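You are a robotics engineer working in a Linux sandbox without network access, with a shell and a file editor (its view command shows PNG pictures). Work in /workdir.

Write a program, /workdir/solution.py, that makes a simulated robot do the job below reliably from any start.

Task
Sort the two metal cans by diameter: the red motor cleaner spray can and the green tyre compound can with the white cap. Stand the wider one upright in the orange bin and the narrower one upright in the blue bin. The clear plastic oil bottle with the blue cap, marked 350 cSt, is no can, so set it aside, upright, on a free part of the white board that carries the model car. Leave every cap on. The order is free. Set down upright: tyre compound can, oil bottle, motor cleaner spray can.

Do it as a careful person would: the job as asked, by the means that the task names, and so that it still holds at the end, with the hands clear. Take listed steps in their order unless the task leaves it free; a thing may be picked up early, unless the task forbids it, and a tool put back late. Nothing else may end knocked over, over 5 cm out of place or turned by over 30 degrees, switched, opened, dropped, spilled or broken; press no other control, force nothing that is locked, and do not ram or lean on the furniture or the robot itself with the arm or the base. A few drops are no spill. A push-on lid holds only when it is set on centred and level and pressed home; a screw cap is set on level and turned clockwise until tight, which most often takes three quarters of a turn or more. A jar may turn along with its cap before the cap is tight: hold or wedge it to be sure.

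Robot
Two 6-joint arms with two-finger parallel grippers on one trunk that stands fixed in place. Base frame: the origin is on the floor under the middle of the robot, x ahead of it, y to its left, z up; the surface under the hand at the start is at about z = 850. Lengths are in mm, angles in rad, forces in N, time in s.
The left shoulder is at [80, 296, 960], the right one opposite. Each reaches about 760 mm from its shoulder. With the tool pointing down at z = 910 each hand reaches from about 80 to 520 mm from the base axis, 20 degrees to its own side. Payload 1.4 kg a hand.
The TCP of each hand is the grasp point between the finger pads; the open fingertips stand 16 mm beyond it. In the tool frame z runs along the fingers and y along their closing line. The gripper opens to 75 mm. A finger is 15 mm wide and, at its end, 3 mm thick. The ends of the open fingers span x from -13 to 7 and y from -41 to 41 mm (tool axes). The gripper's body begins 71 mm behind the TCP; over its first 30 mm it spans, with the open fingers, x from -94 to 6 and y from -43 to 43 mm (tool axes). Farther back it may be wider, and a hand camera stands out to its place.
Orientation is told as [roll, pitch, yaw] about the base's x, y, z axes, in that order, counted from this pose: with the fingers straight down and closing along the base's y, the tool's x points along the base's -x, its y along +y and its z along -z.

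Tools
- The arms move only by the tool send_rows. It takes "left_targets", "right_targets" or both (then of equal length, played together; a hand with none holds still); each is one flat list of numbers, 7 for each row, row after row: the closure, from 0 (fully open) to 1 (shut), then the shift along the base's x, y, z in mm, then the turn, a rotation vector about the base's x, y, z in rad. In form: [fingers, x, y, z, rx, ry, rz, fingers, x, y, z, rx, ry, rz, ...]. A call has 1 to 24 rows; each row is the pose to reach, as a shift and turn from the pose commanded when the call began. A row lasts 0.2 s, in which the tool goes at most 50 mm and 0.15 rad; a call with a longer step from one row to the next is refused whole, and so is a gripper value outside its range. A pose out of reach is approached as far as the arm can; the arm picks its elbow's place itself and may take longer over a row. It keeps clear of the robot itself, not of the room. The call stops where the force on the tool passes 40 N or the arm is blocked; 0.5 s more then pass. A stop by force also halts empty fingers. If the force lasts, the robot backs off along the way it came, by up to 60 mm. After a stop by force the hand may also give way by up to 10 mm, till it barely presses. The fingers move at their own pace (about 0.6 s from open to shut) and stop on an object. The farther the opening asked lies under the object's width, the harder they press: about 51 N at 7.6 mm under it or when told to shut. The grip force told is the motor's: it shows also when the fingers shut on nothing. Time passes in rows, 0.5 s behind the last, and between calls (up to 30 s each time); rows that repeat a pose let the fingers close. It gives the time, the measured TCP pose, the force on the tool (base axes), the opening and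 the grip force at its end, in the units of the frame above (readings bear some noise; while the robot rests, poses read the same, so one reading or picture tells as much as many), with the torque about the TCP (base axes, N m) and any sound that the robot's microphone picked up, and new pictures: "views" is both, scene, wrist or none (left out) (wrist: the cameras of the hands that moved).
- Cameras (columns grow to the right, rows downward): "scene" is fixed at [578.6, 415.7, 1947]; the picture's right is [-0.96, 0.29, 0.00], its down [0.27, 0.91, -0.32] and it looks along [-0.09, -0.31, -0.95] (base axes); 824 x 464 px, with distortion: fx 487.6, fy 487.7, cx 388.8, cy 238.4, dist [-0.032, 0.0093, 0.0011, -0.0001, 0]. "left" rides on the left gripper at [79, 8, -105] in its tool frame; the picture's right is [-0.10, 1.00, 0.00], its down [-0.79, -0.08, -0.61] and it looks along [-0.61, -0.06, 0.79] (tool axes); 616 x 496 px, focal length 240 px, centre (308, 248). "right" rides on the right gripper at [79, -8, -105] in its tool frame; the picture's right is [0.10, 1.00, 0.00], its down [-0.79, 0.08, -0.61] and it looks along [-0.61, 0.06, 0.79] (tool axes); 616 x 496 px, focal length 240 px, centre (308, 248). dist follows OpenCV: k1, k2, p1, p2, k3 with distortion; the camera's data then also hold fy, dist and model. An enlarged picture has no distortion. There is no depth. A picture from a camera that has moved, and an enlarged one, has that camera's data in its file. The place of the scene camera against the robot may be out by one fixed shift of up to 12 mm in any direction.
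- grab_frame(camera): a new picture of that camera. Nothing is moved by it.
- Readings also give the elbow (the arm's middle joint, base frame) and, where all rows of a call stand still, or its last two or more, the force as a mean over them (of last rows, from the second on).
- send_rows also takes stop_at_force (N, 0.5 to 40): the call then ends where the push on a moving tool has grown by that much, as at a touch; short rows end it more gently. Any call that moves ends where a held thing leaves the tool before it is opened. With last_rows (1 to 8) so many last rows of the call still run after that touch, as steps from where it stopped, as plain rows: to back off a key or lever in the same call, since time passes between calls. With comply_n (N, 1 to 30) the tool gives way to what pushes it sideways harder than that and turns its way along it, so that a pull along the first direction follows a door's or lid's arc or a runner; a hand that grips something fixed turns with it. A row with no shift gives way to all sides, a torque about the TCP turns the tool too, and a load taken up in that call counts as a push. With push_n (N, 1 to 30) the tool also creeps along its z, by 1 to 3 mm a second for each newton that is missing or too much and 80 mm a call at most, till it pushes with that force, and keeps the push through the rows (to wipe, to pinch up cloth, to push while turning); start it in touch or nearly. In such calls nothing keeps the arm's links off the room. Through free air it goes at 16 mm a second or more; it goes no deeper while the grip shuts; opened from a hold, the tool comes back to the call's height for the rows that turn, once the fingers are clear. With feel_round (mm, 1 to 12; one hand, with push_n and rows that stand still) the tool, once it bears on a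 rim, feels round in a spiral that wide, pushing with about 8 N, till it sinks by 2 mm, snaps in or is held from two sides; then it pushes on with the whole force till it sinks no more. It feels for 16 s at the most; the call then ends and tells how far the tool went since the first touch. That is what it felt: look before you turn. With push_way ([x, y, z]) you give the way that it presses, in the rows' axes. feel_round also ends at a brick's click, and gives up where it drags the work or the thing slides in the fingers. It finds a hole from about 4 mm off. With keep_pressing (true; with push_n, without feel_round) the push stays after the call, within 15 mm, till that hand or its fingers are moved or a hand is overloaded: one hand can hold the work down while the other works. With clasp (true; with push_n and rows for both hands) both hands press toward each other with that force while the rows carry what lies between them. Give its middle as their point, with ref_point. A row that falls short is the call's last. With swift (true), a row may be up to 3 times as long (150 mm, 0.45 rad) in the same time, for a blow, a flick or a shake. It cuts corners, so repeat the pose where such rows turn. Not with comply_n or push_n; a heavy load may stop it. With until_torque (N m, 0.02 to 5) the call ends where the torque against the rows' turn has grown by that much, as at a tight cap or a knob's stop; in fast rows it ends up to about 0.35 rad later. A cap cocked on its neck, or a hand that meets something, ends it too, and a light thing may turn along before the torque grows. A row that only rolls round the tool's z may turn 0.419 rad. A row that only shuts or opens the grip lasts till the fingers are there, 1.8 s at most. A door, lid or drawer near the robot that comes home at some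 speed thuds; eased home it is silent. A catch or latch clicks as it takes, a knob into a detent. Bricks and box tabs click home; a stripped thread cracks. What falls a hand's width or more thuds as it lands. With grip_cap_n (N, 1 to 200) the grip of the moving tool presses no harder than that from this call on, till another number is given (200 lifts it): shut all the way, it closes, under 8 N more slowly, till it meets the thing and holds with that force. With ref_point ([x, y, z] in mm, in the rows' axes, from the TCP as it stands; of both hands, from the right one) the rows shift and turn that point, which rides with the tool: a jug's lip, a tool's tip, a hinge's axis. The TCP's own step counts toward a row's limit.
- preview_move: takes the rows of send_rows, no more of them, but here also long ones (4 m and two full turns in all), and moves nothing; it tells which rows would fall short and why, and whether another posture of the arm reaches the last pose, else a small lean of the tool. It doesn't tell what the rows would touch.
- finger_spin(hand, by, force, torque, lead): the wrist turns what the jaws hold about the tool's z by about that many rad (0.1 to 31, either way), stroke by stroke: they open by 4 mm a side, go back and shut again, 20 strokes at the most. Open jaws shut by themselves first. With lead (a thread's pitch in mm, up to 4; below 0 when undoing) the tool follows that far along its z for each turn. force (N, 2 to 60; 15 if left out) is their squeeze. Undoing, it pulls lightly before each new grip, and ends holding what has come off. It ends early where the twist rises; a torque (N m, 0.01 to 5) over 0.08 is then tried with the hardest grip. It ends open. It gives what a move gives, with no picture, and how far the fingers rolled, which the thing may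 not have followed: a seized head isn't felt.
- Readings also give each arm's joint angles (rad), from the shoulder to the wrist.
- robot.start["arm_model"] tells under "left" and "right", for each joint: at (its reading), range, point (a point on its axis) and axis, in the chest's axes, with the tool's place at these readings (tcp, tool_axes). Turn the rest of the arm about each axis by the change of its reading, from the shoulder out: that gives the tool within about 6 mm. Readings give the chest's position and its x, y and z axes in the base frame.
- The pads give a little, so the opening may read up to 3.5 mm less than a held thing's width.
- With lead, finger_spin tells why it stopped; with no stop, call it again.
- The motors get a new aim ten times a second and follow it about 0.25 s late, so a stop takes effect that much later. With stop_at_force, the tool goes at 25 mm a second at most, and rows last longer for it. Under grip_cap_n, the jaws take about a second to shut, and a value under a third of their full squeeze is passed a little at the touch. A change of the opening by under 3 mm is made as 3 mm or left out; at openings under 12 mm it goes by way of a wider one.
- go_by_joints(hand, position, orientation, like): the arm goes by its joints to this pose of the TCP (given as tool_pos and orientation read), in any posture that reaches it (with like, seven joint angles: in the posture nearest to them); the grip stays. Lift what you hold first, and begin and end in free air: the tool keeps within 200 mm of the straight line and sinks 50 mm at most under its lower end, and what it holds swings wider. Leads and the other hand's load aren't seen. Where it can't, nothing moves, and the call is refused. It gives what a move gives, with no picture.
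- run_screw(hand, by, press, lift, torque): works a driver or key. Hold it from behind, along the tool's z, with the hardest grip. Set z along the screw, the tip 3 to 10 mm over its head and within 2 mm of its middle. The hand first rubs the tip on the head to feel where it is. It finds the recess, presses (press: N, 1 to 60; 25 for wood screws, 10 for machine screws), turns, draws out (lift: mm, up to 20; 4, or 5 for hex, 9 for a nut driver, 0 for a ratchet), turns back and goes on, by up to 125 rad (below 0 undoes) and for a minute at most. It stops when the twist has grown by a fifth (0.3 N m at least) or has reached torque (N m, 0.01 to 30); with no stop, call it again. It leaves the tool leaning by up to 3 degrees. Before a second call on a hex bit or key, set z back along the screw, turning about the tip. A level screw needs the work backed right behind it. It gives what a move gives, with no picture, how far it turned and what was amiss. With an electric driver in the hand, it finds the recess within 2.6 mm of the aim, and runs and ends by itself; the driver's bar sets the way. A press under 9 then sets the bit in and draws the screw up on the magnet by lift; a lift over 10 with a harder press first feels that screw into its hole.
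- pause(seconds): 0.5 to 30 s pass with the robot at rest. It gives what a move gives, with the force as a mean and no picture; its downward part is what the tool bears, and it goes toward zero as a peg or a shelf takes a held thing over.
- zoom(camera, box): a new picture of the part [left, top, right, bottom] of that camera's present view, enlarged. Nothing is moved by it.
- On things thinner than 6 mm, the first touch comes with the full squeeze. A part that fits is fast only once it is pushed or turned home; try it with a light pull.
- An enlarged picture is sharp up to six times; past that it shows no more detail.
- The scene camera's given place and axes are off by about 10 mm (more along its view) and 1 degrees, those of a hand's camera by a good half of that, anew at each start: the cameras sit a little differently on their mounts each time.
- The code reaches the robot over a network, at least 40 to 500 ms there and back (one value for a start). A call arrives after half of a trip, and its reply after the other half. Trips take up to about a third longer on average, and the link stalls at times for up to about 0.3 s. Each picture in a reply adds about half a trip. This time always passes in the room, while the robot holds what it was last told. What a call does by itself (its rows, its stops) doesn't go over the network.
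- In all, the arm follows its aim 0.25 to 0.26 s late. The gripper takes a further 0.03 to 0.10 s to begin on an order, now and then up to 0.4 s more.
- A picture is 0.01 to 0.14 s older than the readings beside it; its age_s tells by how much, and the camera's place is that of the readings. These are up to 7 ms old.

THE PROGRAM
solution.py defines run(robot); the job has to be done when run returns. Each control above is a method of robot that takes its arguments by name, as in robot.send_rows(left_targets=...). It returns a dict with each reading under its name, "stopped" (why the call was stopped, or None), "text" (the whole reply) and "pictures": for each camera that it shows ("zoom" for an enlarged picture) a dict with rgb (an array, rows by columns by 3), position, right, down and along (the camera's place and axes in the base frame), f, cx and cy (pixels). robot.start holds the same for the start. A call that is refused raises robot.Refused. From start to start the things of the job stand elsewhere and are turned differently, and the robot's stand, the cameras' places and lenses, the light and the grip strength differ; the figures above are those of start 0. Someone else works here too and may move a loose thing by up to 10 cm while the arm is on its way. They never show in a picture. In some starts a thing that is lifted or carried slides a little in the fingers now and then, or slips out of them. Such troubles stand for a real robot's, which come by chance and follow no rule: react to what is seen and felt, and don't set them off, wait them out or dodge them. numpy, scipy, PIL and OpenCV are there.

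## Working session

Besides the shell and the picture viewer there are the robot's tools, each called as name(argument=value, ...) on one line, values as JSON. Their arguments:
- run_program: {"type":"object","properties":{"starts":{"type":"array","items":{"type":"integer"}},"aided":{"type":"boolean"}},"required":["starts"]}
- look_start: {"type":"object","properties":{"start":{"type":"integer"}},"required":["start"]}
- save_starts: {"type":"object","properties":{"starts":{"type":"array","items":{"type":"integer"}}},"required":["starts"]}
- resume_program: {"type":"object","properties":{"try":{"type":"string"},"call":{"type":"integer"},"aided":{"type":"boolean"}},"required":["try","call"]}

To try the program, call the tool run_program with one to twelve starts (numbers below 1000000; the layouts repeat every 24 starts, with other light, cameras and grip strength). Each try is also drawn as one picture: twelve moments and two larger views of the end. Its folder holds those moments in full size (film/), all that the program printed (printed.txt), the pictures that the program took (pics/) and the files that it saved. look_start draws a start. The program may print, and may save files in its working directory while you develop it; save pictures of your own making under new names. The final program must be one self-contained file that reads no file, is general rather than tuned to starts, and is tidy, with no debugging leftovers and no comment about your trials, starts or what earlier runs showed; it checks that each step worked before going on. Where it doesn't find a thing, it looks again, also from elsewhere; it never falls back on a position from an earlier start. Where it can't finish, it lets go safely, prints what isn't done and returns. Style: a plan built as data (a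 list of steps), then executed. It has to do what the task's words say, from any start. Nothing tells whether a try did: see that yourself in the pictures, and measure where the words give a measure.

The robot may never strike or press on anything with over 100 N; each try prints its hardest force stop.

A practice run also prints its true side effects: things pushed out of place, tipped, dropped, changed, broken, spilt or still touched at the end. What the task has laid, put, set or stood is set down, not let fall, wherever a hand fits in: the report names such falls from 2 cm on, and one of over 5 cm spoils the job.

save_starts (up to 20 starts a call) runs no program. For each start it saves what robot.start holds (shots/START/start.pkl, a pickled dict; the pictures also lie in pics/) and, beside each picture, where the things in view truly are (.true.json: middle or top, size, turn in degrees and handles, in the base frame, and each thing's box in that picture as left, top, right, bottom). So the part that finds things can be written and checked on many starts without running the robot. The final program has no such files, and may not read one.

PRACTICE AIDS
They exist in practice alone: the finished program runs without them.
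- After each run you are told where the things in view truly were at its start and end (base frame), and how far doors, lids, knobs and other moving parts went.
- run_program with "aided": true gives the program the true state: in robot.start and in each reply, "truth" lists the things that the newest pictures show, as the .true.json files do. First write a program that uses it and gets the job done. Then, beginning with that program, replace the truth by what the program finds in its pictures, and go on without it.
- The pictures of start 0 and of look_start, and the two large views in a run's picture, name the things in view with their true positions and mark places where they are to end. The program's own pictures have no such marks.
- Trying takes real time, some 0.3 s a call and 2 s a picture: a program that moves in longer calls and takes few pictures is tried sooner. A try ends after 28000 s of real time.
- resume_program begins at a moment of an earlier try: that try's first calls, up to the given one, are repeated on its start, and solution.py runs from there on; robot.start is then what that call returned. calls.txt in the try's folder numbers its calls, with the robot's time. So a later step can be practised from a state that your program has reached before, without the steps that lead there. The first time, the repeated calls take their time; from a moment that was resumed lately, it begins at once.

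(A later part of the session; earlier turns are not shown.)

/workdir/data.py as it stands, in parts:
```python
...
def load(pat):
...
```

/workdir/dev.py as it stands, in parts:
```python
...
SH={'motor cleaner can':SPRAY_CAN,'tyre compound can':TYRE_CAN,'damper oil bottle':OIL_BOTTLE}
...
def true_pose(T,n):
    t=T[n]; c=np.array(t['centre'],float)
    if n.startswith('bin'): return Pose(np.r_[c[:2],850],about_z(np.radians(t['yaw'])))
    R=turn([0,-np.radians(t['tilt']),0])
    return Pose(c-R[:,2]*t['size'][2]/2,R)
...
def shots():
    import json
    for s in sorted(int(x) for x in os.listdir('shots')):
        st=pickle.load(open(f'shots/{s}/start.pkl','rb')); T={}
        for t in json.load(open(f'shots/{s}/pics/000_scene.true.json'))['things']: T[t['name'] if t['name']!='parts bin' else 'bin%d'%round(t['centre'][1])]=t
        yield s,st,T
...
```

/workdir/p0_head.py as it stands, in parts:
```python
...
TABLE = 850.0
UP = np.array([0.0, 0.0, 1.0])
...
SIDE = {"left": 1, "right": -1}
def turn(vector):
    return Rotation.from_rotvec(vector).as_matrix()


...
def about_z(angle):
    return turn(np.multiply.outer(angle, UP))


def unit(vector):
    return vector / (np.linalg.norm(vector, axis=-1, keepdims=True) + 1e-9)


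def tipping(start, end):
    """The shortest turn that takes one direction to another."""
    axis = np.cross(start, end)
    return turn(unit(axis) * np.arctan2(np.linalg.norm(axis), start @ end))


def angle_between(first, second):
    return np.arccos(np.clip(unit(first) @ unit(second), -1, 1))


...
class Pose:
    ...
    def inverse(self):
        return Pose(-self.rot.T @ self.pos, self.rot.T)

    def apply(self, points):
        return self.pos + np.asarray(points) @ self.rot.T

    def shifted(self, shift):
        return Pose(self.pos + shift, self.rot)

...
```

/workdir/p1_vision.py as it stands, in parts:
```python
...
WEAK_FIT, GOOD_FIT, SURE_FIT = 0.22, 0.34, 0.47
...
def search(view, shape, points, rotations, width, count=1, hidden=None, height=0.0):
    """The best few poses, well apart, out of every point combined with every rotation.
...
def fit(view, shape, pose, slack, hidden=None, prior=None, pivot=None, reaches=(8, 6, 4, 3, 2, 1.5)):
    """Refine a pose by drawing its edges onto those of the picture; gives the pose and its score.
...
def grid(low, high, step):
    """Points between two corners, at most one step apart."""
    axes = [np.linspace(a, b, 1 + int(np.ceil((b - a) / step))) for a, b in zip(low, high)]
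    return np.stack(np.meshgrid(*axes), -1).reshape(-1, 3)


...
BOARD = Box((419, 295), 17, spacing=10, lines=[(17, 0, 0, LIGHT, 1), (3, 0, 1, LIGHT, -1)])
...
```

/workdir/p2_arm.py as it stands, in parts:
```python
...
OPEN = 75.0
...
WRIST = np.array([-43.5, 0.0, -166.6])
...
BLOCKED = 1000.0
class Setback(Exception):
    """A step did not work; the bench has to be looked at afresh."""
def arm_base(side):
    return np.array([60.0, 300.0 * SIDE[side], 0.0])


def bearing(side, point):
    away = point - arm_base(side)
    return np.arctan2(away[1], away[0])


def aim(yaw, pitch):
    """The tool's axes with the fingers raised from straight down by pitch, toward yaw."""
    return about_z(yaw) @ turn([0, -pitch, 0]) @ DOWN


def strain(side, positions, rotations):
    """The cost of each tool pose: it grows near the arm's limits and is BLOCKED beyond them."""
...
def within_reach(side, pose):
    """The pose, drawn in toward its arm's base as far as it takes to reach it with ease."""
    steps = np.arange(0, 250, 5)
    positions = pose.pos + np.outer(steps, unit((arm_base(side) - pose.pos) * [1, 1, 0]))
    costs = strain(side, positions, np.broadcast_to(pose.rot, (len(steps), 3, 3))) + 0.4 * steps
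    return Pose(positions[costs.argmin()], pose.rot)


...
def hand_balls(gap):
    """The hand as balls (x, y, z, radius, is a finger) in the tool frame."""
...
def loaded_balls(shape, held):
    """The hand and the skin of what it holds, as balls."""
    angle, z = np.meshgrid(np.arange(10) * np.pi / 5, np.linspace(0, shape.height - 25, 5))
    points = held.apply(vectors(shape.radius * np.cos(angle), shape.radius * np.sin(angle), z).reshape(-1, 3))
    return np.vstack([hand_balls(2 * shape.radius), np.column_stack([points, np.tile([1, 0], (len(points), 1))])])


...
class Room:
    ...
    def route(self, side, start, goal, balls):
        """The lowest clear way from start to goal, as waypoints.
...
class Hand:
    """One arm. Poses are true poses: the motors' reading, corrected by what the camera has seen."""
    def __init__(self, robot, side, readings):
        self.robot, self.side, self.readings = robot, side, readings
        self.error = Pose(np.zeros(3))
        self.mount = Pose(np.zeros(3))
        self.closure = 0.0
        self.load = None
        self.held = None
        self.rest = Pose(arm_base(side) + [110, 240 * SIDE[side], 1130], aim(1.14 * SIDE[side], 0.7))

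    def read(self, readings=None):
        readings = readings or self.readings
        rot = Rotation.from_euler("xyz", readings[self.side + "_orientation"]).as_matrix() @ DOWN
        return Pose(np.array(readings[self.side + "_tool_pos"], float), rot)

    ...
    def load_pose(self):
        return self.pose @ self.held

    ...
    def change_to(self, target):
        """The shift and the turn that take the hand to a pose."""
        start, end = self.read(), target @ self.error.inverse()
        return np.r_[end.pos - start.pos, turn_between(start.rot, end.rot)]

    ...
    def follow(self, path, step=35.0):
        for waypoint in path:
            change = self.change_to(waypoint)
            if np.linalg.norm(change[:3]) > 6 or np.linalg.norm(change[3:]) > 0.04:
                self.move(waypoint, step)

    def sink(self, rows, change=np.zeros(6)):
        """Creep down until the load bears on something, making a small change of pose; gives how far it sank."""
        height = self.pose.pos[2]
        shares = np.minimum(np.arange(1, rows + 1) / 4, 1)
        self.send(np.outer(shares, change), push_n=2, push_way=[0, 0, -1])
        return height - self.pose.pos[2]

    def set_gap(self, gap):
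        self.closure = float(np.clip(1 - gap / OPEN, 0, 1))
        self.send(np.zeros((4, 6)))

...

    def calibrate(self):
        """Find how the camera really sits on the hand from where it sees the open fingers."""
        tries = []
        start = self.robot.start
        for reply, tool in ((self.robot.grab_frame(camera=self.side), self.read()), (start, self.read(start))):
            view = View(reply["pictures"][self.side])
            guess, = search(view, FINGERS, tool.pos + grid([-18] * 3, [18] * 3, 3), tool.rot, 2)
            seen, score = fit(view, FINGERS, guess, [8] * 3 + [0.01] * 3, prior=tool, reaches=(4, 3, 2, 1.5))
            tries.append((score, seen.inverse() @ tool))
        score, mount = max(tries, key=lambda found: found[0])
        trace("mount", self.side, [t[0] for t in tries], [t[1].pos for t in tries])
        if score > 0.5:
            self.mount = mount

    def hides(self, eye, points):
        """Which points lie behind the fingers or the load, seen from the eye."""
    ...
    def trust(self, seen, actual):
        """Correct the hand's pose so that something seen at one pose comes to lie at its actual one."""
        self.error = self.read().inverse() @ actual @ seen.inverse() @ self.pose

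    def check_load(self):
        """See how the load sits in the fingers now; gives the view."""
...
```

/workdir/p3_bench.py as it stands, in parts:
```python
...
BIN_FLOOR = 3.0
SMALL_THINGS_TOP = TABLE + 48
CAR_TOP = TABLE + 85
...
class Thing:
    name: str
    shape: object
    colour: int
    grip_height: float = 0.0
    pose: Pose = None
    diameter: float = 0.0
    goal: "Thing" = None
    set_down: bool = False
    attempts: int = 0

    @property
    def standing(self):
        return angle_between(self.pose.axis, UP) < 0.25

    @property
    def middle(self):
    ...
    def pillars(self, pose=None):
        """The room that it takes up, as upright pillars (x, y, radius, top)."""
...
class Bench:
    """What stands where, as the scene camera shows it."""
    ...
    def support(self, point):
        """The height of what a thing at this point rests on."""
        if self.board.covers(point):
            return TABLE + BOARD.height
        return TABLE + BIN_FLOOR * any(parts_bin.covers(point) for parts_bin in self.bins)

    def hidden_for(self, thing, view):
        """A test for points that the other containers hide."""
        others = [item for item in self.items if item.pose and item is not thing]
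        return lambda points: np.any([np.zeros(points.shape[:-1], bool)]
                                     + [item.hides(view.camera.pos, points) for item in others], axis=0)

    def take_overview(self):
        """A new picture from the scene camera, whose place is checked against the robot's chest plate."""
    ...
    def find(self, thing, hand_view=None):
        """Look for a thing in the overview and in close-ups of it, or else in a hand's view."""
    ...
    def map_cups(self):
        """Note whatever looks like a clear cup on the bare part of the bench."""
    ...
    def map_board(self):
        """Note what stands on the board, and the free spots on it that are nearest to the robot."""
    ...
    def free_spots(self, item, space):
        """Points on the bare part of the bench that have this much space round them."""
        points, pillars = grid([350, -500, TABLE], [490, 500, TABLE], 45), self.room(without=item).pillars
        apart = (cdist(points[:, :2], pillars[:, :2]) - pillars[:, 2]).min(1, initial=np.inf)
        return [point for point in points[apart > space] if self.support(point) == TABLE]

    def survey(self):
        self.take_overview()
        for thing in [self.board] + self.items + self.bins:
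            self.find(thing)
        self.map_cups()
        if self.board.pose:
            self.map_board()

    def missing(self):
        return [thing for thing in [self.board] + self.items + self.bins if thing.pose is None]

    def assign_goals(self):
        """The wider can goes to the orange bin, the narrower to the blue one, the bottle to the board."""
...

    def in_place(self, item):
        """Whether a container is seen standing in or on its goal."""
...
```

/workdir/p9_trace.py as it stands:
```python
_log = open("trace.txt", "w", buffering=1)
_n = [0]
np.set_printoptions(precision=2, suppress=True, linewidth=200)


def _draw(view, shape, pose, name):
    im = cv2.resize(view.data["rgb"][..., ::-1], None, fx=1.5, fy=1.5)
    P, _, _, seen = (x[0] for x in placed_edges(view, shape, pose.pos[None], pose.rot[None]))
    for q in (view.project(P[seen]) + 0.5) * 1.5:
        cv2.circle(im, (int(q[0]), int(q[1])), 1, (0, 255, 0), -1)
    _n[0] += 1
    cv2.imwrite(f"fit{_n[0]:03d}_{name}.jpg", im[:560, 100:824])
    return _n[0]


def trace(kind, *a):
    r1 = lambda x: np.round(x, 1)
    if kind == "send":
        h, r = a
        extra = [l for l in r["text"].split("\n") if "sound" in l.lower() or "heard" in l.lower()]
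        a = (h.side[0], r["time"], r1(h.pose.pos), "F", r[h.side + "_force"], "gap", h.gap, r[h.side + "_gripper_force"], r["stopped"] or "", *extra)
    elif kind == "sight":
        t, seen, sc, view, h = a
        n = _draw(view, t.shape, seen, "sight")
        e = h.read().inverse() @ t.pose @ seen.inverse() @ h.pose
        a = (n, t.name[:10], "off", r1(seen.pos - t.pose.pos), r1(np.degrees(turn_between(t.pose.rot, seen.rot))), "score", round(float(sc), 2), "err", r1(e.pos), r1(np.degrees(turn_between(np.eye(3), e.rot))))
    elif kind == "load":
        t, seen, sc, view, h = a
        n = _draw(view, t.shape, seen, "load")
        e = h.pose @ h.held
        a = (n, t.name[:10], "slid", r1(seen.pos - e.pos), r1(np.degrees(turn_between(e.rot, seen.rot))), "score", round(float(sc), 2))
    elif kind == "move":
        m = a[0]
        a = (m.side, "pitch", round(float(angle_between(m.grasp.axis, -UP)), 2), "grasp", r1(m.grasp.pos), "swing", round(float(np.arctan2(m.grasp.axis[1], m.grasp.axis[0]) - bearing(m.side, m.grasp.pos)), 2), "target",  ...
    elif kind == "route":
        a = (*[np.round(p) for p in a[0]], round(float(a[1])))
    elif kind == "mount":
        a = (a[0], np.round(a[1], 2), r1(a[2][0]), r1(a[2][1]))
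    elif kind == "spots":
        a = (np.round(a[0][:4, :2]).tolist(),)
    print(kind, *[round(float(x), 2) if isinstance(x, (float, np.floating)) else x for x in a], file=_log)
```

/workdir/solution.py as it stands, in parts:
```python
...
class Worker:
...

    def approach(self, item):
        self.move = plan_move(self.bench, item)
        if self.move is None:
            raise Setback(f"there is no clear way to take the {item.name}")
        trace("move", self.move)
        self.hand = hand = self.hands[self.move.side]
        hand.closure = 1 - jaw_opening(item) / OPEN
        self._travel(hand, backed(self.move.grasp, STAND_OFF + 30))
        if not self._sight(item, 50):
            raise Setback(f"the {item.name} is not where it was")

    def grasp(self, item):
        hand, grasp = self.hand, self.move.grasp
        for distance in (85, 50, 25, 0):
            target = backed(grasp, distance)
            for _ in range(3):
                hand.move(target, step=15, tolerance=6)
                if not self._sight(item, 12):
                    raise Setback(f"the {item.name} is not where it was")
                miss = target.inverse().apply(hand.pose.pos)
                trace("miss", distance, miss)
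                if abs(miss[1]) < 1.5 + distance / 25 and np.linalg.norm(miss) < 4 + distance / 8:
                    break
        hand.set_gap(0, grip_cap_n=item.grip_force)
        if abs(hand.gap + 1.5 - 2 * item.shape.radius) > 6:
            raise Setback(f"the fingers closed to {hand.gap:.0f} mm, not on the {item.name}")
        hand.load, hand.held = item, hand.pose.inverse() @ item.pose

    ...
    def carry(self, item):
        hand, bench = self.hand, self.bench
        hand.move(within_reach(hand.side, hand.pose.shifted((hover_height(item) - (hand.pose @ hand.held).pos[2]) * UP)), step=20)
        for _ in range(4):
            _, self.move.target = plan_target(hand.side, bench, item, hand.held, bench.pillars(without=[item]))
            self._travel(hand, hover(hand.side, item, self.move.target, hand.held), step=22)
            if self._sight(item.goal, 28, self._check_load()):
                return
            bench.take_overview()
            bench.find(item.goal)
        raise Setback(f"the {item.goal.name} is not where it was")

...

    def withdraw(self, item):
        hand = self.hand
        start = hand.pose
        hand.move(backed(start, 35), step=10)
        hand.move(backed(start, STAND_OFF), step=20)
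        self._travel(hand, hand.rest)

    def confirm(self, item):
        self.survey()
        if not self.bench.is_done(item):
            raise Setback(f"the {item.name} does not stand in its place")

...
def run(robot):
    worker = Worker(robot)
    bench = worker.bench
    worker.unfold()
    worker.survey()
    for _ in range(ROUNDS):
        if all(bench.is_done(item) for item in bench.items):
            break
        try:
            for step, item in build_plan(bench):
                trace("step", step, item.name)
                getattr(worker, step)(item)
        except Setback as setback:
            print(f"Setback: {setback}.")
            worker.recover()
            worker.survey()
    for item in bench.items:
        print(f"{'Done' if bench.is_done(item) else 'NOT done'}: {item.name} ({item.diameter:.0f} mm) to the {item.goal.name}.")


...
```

```bash
cd /workdir; cat > p4_plan.py <<'E'
# ---------------------------------------------------------------- choosing how to do each job

STAND_OFF = 100.0
CARRY_HEIGHT = TABLE + 88
LOWEST_FLOOR = TABLE + 5
TURNS = about_z(np.arange(32) * np.pi / 16)
LYING = turn([0, np.pi / 2, 0])


@dataclass
class Move:
    """How a container is taken to its goal, or to a stop on the way if goal is None."""

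    side: str
    grasp: Pose
    target: Pose
    goal: Thing
    floor: float
    cost: float


def backed(pose, distance):
    return pose.shifted(-distance * pose.axis)


def jaw_opening(item):
    return min(OPEN, 2 * item.shape.radius + 26)


def release_opening(item):
    return min(OPEN, 2 * item.shape.radius + 14)


def cheapest(options, extra_cost):
    """The (cost, option) that is lowest once extra_cost(option), which is never negative, is added."""
    best = (BLOCKED, None)
    for cost, option in sorted(options, key=lambda pair: pair[0]):
        if cost >= best[0]:
            break
        best = min(best, (cost + extra_cost(option), option), key=lambda pair: pair[0])
    return best


def hover(side, target, held, back=0.0, aside=0.0):
    """The tool's pose with its load at carrying height over a target, or back and aside from there."""
    tool = target @ held.inverse()
    forward = unit(tool.axis * [1, 1, 0])
    shift = (CARRY_HEIGHT - target.pos[2]) * UP - back * forward + aside * np.cross(UP, forward)
    return within_reach(side, tool.shifted(shift))


def viewpoint(hand, move, room):
    """A pose near the target from which the hand's camera sees the goal past the load."""
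    def extra_cost(pose):
        return room.cost(hand.side, [pose, above], hand.balls())

    above = hover(hand.side, move.target, hand.held)
    aside = 3 * max(hand.load.shape.radius - 10, 0) * (move.goal.shape is not BOARD)
    options = []
    for share in (1, -1, 0.6, -0.6, 0):
        pose = hover(hand.side, move.target, hand.held, back=45, aside=share * aside)
        options.append((12 * (1 - abs(share)) + 0.02 * np.linalg.norm(pose.pos - hand.pose.pos), pose))
    return cheapest(options, extra_cost)[1] or above


def grips(item):
    """The ways to hold a container, as (cost, tool pose in the container's frame)."""
    if item.standing:
        return [(10 * abs(pitch - 0.7), Pose(item.grip_height * UP, aim(0, pitch))) for pitch in np.arange(0.4, 1.25, 0.1)]
    point = np.array([-5.0, 0.0, item.grip_height])
    return [(5 * abs(pitch - 1.2), Pose(point, aim(0, pitch) @ about_z(flip)))
            for pitch in np.arange(0.55, 2.5, 0.15) for flip in (0, np.pi)]


def destinations(side, bench, item, poses=None):
    """Where a container may be set down, as (cost, pose, goal).

    A free spot serves as a stop when it has first to be stood up, turned, or brought within the other arm's reach.
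    """
    shape, goal, found = item.shape, item.goal, []
    if item.standing:
        others = [other.pillars((poses or {}).get(other)) for other in bench.items if other.pose and other is not item]
        others = np.vstack([np.zeros((0, 4))] + others)
        places = bench.board_spots if goal is bench.board else [goal.pose.pos + BIN_FLOOR * UP]
        for rank, place in enumerate(places):
            if (np.linalg.norm(others[:, :2] - place[:2], axis=1) > others[:, 2] + shape.radius + 2).all():
                found += [(0.5 * rank, Pose(place, rot), goal) for rot in TURNS]
    for spot in bench.free_spots(item, shape.radius + 30):
        if item.standing:
            gain = np.linalg.norm(item.pose.pos - goal.pose.pos) - np.linalg.norm(spot - goal.pose.pos)
            found += [(200 - 0.1 * gain, Pose(spot, rot), None) for rot in TURNS if gain > 60]
            continue
        away = 0.05 * np.linalg.norm(spot - item.middle)
        found += [(away, Pose(spot, rot), None) for rot in TURNS]
        for rot in TURNS[::2] @ LYING:
            askew = angle_between(rot[:, 2], (arm_base(side) - spot) * [1, 1, 0])
            found.append((200 + away + 30 * askew, Pose(spot + shape.radius * UP - shape.height / 2 * rot[:, 2], rot), None))
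    return found


def plan_target(side, item, held, places, room):
    """The best (cost, (target, goal)) among the places for a container that is held like this."""
    def extra_cost(option):
        tool = option[0] @ grip
        above = hover(side, option[0], held)
        cost = room.cost(side, [above, tool, backed(tool, 80)], hand_balls(release_opening(item)))
        if not item.standing and cost < BLOCKED:
            cost += room.cost(side, [above, tool.shifted(30 * UP)], loaded_balls(item.shape, held))
        return cost

    grip, balls = held.inverse(), hand_balls(release_opening(item))
    if not places:
        return BLOCKED, None
    positions, rotations = (np.array([getattr(pose, part) for _, pose, _ in places]) for part in ("pos", "rot"))
    positions, rotations = positions + rotations @ grip.pos, rotations @ grip.rot
    bottoms = positions[:, 2:] + rotations[:, 2] @ balls[:, :3].T - balls[:, 3]
    too_low = (bottoms[:, balls[:, 4] == 0] < room.floor - 2).any(1) | (bottoms < TABLE).any(1)
    costs = strain(side, positions, rotations) + BLOCKED * too_low
    options = [(cost + more, (pose, goal)) for (cost, pose, goal), more in zip(places, costs) if more < BLOCKED]
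    return cheapest(sorted(options, key=lambda pair: pair[0])[:60], extra_cost)


def plan_move(bench, item, poses=None, floor=SMALL_THINGS_TOP):
    """The best Move for a container, with the other things at these poses; None if there is none."""
    floor = floor if item.standing else LOWEST_FLOOR
    room = bench.room(item, poses, floor)
    places = {side: destinations(side, bench, item, poses) for side in SIDE}
    ways, targets = grips(item), {}

    def extra_cost(option):
        side, way, grasp = option
        held, raised = ways[way][1].inverse(), within_reach(side, grasp.shifted(50 * UP))
        if targets.get((side, way), (0,))[0] >= BLOCKED:
            return BLOCKED
        cost = room.cost(side, [backed(grasp, STAND_OFF), grasp, raised], hand_balls(jaw_opening(item)))
        if cost >= BLOCKED:
            return BLOCKED
        if (side, way) not in targets:
            targets[side, way] = plan_target(side, item, held, places[side], room)
        more, found = targets[side, way]
        if found and not item.standing:
            balls = loaded_balls(item.shape, held)
            more += room.cost(side, [raised] + room.route(side, raised, hover(side, found[0], held), balls), balls)
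        return cost + more

    options = []
    for way, (cost, grip) in enumerate(ways):
        rotations = item.pose.rot @ TURNS
        positions, rotations = item.pose.pos + rotations @ grip.pos, rotations @ grip.rot
        for side in SIDE:
            costs = cost + strain(side, positions, rotations) + BLOCKED * (rotations[:, 2, 2] > 0)
            options += [(costs[i], (side, way, Pose(positions[i], rotations[i]))) for i in np.flatnonzero(costs < BLOCKED)]
    cost, best = cheapest(options, extra_cost)
    if best is None:
        return plan_move(bench, item, poses, LOWEST_FLOOR) if floor > LOWEST_FLOOR else None
    side, way, grasp = best
    return Move(side, grasp, *targets[side, way][1], floor, cost + 100 * (floor == LOWEST_FLOOR))


def choose_order(bench, items):
    """The containers that can be moved, in the order in which they are least in one another's way."""
    moves = {}

    def outcome(order):
        cost, poses = 0.0, {}
        for item in order:
            key = (item, frozenset(poses))
            if key not in moves:
                moves[key] = plan_move(bench, item, poses)
            if moves[key]:
                cost, poses = cost + moves[key].cost - BLOCKED, {**poses, item: moves[key].target}
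        return cost, list(poses)

    return min(map(outcome, permutations(items)), key=lambda result: result[0])[1]


E
cat > p5_steps.py <<'E'
# ---------------------------------------------------------------- the steps

MOST_ATTEMPTS = 6
MOST_ROUNDS = 30


class Worker:
    """The robot at the bench. Each public method is a step, which raises a Setback if it did not work."""

    def __init__(self, robot):
        readings = dict(robot.start)
        self.hands = {side: Hand(robot, side, readings) for side in SIDE}
        self.bench = Bench(robot)
        self.hand, self.move, self.origin = None, None, None

    def _travel(self, hand, goal):
        path = self.bench.room(without=hand.load).route(hand.side, hand.pose, goal, hand.balls())
        trace("route", [p.pos for p in path])
        hand.follow(path, step=22 if hand.load else 35)

    def _sight(self, thing, limit, view=None, least=GOOD_FIT):
        """Find a thing with the hand's camera within a limit of its place, and correct the hand's pose by it."""
        hand, shape = self.hand, thing.shape
        view = view or hand.view()
        focus = self.move.target.pos if hand.load else thing.middle
        behind_others = self.bench.hidden_for(hand.load or thing, view)

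        def hidden(points):
            far = np.linalg.norm(points - focus, axis=-1) > 190
            return far | hand.hides(view.camera.pos, points) | behind_others(points)

        boxy, window = isinstance(shape, Box), 1.5 * limit
        lean = 0.04 if boxy or thing.standing else 0.1
        slack = [8, 8, 8, lean, lean, lean if boxy or not thing.standing else 0.015]
        points = thing.pose.pos + grid([-window, -window, -16], [window, window, 16], 4)
        found = [fit(view, shape, guess, slack, hidden, prior=thing.pose, pivot=hand.pose.apply(WRIST))
                 for guess in search(view, shape, points, thing.pose.rot, 4 if boxy else 3, 2, hidden)]
        seen, score = max(found, key=lambda result: result[1])
        offset = np.linalg.norm((seen.apply(thing.pose.inverse().apply(focus)) - focus)[:2])
        trace("sight", thing, seen, score, view, hand, offset)
        if score < least or offset > limit:
            return False
        hand.trust(seen, thing.pose)
        return True

    def _line_up(self, height):
        """Hold the load just over its target; tells whether the goal is still seen there."""
        hand, goal = self.hand, self.move.goal
        above = self.move.target.shifted(height * UP)
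        for _ in range(3):
            hand.move(above @ hand.held.inverse(), step=15, tolerance=6)
            view = hand.check_load()
            if goal and not self._sight(goal, 12, view, WEAK_FIT):
                return False
            trace("miss", height, hand.load_pose.pos - above.pos)
            if np.linalg.norm((hand.load_pose.pos - above.pos)[:2]) < 5:
                break
        return True

    def _lower(self, target, goal=None):
        """Let the load down until it bears on something; gives how far above the target that is."""
        hand = self.hand
        height = hand.load_pose.pos[2] - target.pos[2]
        for _ in range(8):
            rows = 11 if height > 45 else 3 + int(max(height, 3) / 3)
            change = hand.change_to(target.shifted(height * UP) @ hand.held.inverse()) * (height > 12)
            sunk = hand.sink(rows, change)
            view = hand.check_load()
            if goal and height - sunk > 12:
                self._sight(goal, 8, view, WEAK_FIT)
            height = hand.load_pose.pos[2] - target.pos[2]
            trace("touch", rows, sunk, hand.load_pose.pos - target.pos)
            if sunk < 2.5 or (height < 6 and sunk < 3 * rows - 4):
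                break
        return height

    def _let_go(self, target):
        hand, item = self.hand, self.hand.load
        item.pose = Pose(np.r_[hand.load_pose.pos[:2], target.pos[2]], target.rot)
        hand.load = None
        hand.set_gap(release_opening(item))

    def unfold(self):
        """Raise the hands straight out from among the things and turn them forward."""
        for side, hand in self.hands.items():
            start = hand.pose
            hand.move(start.shifted([-6, 0, 100]), tolerance=25)
            hand.move(within_reach(side, Pose(np.r_[start.pos[:2] - [15, 0], 1090], aim(bearing(side, start.pos), 0.7))))

    def retire(self):
        """Take the hands to the sides, out of the scene camera's view."""
        for hand in self.hands.values():
            if np.linalg.norm(hand.pose.pos - hand.rest.pos) > 30:
                self._travel(hand, hand.rest)

    def calibrate(self):
        for hand in self.hands.values():
            if hand.mount is None:
                hand.calibrate()

    def survey(self):
        """Find everything; look again for what is missing, then with each hand's camera."""
        bench = self.bench
        bench.survey()
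        if bench.missing():
            bench.survey()
        for side, self.hand in self.hands.items():
            if not bench.missing():
                break
            self._travel(self.hand, Pose(np.array([250.0, 230.0 * SIDE[side], 1060.0]), aim(0, 0.4)))
            any(self._sight(thing, 35) for thing in bench.items + bench.bins if thing.pose)
            view = self.hand.view()
            for thing in bench.missing():
                bench.find(thing, view)
            self.retire()
        bench.map_surroundings()
        bench.assign_goals()

    def approach(self, item):
        """Choose the hand and the grip, and go to where its camera has the container in view."""
        item.attempts += 1
        self.move = plan_move(self.bench, item) if item.pose and item.goal.pose else None
        if self.move is None:
            raise Setback(f"there is no clear way to take the {item.name}")
        trace("move", self.move)
        self.hand = hand = self.hands[self.move.side]
        hand.closure = 1 - jaw_opening(item) / OPEN
        self._travel(hand, backed(self.move.grasp, STAND_OFF + 30))
        if not self._sight(item, 28 if item.attempts == 1 else 40):
            raise Setback(f"the {item.name} is not where it was")

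    def grasp(self, item):
        """Close in by stages, looking at each, and grip."""
        hand, grasp = self.hand, self.move.grasp
        for distance in (85, 50, 25, 0):
            target = backed(grasp, distance)
            for _ in range(3):
                hand.move(target, step=15, tolerance=6 + distance / 15)
                if not self._sight(item, 10):
                    raise Setback(f"the {item.name} is not where it was")
                miss = target.inverse().apply(hand.pose.pos)
                trace("miss", distance, miss)
                if abs(miss[1]) < 2 + distance / 20 and np.linalg.norm(miss) < 4.5 + distance / 8:
                    break
        hand.set_gap(0)
        if abs(hand.gap + 1.5 - 2 * item.shape.radius) > 6:
            raise Setback(f"the fingers closed to {hand.gap:.0f} mm, not on the {item.name}")
        hand.load, hand.held, self.origin = item, hand.pose.inverse() @ item.pose, item.pose
        item.set_down = False

    def lift(self, item):
        hand = self.hand
        level = tipping(item.pose.axis, UP) if item.standing else np.eye(3)
        hand.move(Pose(item.pose.pos + 25 * UP, level @ item.pose.rot) @ hand.held.inverse(), step=12)
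        hand.move(within_reach(hand.side, hand.pose.shifted((CARRY_HEIGHT - hand.load_pose.pos[2]) * UP)), step=20)
        hand.check_load()

    def carry(self, item):
        """Bring the load over its place, following the goal if that has been moved."""
        hand, bench, move = self.hand, self.bench, self.move
        for attempt in range(4):
            room = bench.room(without=item, floor=move.floor)
            _, found = plan_target(hand.side, item, hand.held, destinations(hand.side, bench, item), room)
            if found is None:
                raise Setback(f"there is no clear way to set the {item.name} down")
            move.target, move.goal = found
            if move.goal is None:
                self._travel(hand, hover(hand.side, move.target, hand.held))
                self._line_up(45)
                return
            self._travel(hand, viewpoint(hand, move, room))
            if self._sight(move.goal, 40 if attempt or item.attempts > 1 else 25, hand.check_load()):
                if self._line_up(25 if move.goal is bench.board else 62) or attempt >= 2:
                    return
                hand.move(hover(hand.side, move.target, hand.held), step=15)
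                continue
            bench.take_overview()
            bench.find(move.goal)
            if move.goal.pose is None:
                break
            if move.goal is bench.board:
                bench.map_board()
        raise Setback(f"the {item.goal.name} is not where it was")

    def set_down(self, item):
        move = self.move
        if self._lower(move.target, move.goal) > (18 if move.goal else 30):
            raise Setback(f"the {item.name} met something above its place")
        self._let_go(move.target)
        item.set_down = move.goal is not None

    def withdraw(self):
        """Draw the open fingers straight back from what they held."""
        hand = self.hand
        if hand and np.linalg.norm(hand.pose.pos - hand.rest.pos) > 30:
            start = hand.pose
            hand.move(backed(start, 35), step=10, tolerance=20)
            hand.move(within_reach(hand.side, backed(start, STAND_OFF)), step=20, tolerance=20)
        self.hand = None

    def confirm(self, item):
        if self.move.goal and not self.bench.in_place(item):
            raise Setback(f"the {item.name} does not stand in its place")

    def put_back(self):
        """Set a load down where it came from or, should that have failed, where it is; open the hand."""
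        hand = self.hand
        if hand and hand.load:
            target, self.origin = self.origin, None
            if target:
                target = Pose(target.pos, target.rot)
                self._travel(hand, hover(hand.side, target, hand.held))
            else:
                target = Pose(np.r_[hand.load_pose.pos[:2], self.bench.support(hand.load_pose.pos)], hand.load_pose.rot)
            self._lower(target)
            self._let_go(target)
        elif hand and hand.closure == 1:
            hand.set_gap(min(hand.gap + 25, OPEN))


# ---------------------------------------------------------------- the plan

OPENING = [("unfold",), ("retire",), ("calibrate",), ("survey",)]
RECOVERY = [("put_back",), ("withdraw",), ("retire",), ("calibrate",), ("survey",)]


def steps_for(item):
    return [("approach", item), ("grasp", item), ("lift", item), ("carry", item), ("set_down", item),
            ("withdraw",), ("retire",), ("survey",), ("confirm", item)]


def build_plan(bench):
    """The steps that remain: first for the containers that stand, then for any that has fallen over."""
    waiting = [item for item in bench.items if item.pose and item.goal.pose and item.attempts < MOST_ATTEMPTS
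               and not (item.set_down and bench.in_place(item))]
    order = choose_order(bench, [item for item in waiting if item.standing])
    order += [item for item in waiting if not item.standing]
    return [step for item in order for step in steps_for(item)]


def run(robot):
    worker = Worker(robot)
    plan = OPENING
    for _ in range(MOST_ROUNDS):
        try:
            for action, *arguments in plan:
                trace("step", action, *[item.name for item in arguments])
                getattr(worker, action)(*arguments)
            plan = build_plan(worker.bench)
        except (Setback, robot.Refused) as setback:
            print(f"Setback: {setback}.")
            trace("SETBACK", setback)
            plan = RECOVERY
        if not plan:
            break
    for item in worker.bench.items:
        if worker.bench.in_place(item):
            print(f"Done: the {item.name} ({item.diameter:.0f} mm across) stands in its place, the {item.goal.name}.")
        else:
            print(f"NOT done: the {item.name} does not stand in its place.")


E
python3 - <<'E'
s=open('/workdir/p2_arm.py').read()
s=s.replace("        self.mount = Pose(np.zeros(3))\n","        self.mount = None\n")
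s=s.replace('''        if score > 0.5:
            self.mount = mount
''','''        self.mount = mount if score > SURE_FIT else Pose(np.zeros(3))
''')
open('/workdir/p2_arm.py','w').write(s)
s=open('/workdir/p3_bench.py').read()
s=s.replace('''            self.find(thing)
        self.map_cups()
        if self.board.pose:
''','''            self.find(thing)

    def map_surroundings(self):
        self.map_cups()
        if self.board.pose:
''')
open('/workdir/p3_bench.py','w').write(s)
s=open('/workdir/p5_steps.py').read()
s=s.replace("                target = Pose(target.pos, target.rot)\n","")
open('/workdir/p5_steps.py','w').write(s)
s=open('/workdir/p9_trace.py').read()
s=s.replace('''        t, seen, sc, view, h = a
        n = _draw(view, t.shape, seen, "sight")''','''        t, seen, sc, view, h, off = a
        n = _draw(view, t.shape, seen, "sight")''')
s=s.replace('''"off", r1(seen.pos - t.pose.pos)''','''"off", round(float(off)), r1(seen.pos - t.pose.pos)''')
s=s.replace('''        a = (*[np.round(p) for p in a[0]], round(float(a[1])))''','''        a = [np.round(p) for p in a[0]]
    elif kind == "truth":
        ch = []
        for t in a[0].get("truth") or []:
            if t["name"] in ("parts bin", "motor cleaner can", "tyre compound can", "damper oil bottle", "measuring cup", "set-up board"):
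                c = np.array(t["centre"], float); k = t["name"]
                if k == "parts bin":
                    near = [q for q in _true if q.startswith("bin") and np.linalg.norm(_true[q] - c) < 125]
                    k = near[0] if near else "bin%d" % c[1]
                if k not in _true or np.linalg.norm(_true[k] - c) > 8:
                    ch.append((k[:9], c.round().tolist(), t.get("yaw"), t.get("tilt")))
                    _true[k] = c
        if not ch:
            return
        a = ch''')
s=s.replace("_n = [0]\n","_n = [0]\n_true = {}\n")
s=s.replace('''"cost", round(float(m.cost), 1))''','''"cost", round(float(m.cost), 1), m.goal and m.goal.name, m.floor)''')
s=s.replace('''        a = (np.round(a[0][:4, :2]).tolist(),)''','''        a = (np.round(a[0].reshape(-1, 3)[:4, :2]).tolist(),)''')
s=s.replace("im[:560, 100:824]","im")
open('/workdir/p9_trace.py','w').write(s)
E
cat > t9.py <<'E'
from dev import *
import time
def true_bench(T):
    b=Bench(None)
    bins=sorted([k for k in T if k.startswith('bin')],key=lambda k:-T[k]['centre'][1])
    for t,n in zip(b.items+b.bins,list(SH)+bins): t.pose=true_pose(T,n)
    by=T['set-up board']['centre'][1]; b.board.pose=Pose(np.array([808,by,850.]))
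    b.clutter=np.array([(x,by+y,4,CAR_TOP) for x in np.arange(622,920,6) for y in np.arange(-62,63,6) if abs(y)<40 or 630<x<665 or x>700])
    b.cups=np.array([[380,by+20,24,908.]])
    b.board_spots=[np.array([x,by+y,867.]) for x,y in ((641,105),(641,-105),(632,84),(632,-84),(664,106),(664,-106))]
    b.assign_goals(); return b
if __name__=='__main__':
  for s,st,T in shots():
    if s>23: break
    t0=time.time(); b=true_bench(T); poses={}; out=[]
    for it in choose_order(b,b.items):
        m=plan_move(b,it,poses); poses[it]=m.target
        tool=m.target@(m.grasp.inverse()@it.pose).inverse()
        out.append('%s %s p%.2f c%.0f%s'%(it.name[:3],m.side[0],angle_between(m.grasp.axis,-UP),m.cost,'' if m.goal else ' STOP'))
    print(s,'%.0fs'%(time.time()-t0),' | '.join(out),flush=True)
  for sd in SIDE: print(strain(sd,np.array([250.,230*SIDE[sd],1060]),aim(0,.4)), strain(sd,Hand(None,sd,{}).rest.pos,Hand(None,sd,{}).rest.rot))
E
timeout 500 python3 t9.py
```

```text
0 7s mot l p0.70 c0 | oil l p0.80 c15 | tyr r p0.66 c4
1 5s mot l p0.70 c0 | oil l p0.80 c13 | tyr r p0.66 c2
2 5s mot l p0.70 c1 | tyr r p0.66 c6 | oil l p0.80 c14
3 5s mot r p0.70 c0 | tyr r p0.67 c3 | oil r p0.80 c19
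4 6s mot l p0.70 c0 | tyr r p0.66 c2 | oil l p0.80 c13
5 5s mot l p0.70 c1 | tyr r p0.66 c3 | oil l p0.80 c13
6 7s mot l p0.70 c0 | oil r p0.80 c18 | tyr r p0.67 c7
7 5s mot l p0.75 c0 | oil l p0.73 c16 | tyr r p0.66 c4
8 5s oil r p0.80 c18 | tyr r p0.67 c7 | mot l p0.70 c0
9 5s mot r p0.70 c0 | tyr r p0.67 c6 | oil r p0.80 c18
12 5s mot l p0.75 c0 | tyr r p0.66 c2 | oil l p0.80 c14
13 3s mot l p0.70 c1 | tyr r p0.66 c1 | oil l p0.80 c14
14 5s mot l p0.70 c1 | oil l p0.80 c13 | tyr l p0.66 c5
15 3s mot r p0.70 c1 | oil r p0.80 c23 | tyr r p0.67 c2
16 4s mot l p0.70 c0 | tyr r p0.67 c5 | oil r p0.80 c21
17 4s mot l p0.70 c1 | tyr r p0.66 c6 | oil l p0.80 c13
18 3s mot l p0.70 c0 | tyr r p0.67 c3 | oil r p0.80 c18
19 3s mot l p0.70 c1 | tyr r p0.66 c2 | oil l p0.80 c13
20 3s mot l p0.75 c1 | tyr r p0.66 c3 | oil l p0.80 c13
21 4s mot l p0.70 c1 | tyr r p0.67 c7 | oil r p0.80 c18
22 3s mot l p0.70 c2 | tyr r p0.66 c2 | oil l p0.80 c19
23 4s mot l p0.70 c0 | oil l p0.80 c17 | tyr r p0.66 c2
11.320171071956741 0.006075259163616193
11.320171071956741 0.006075259163616193
```

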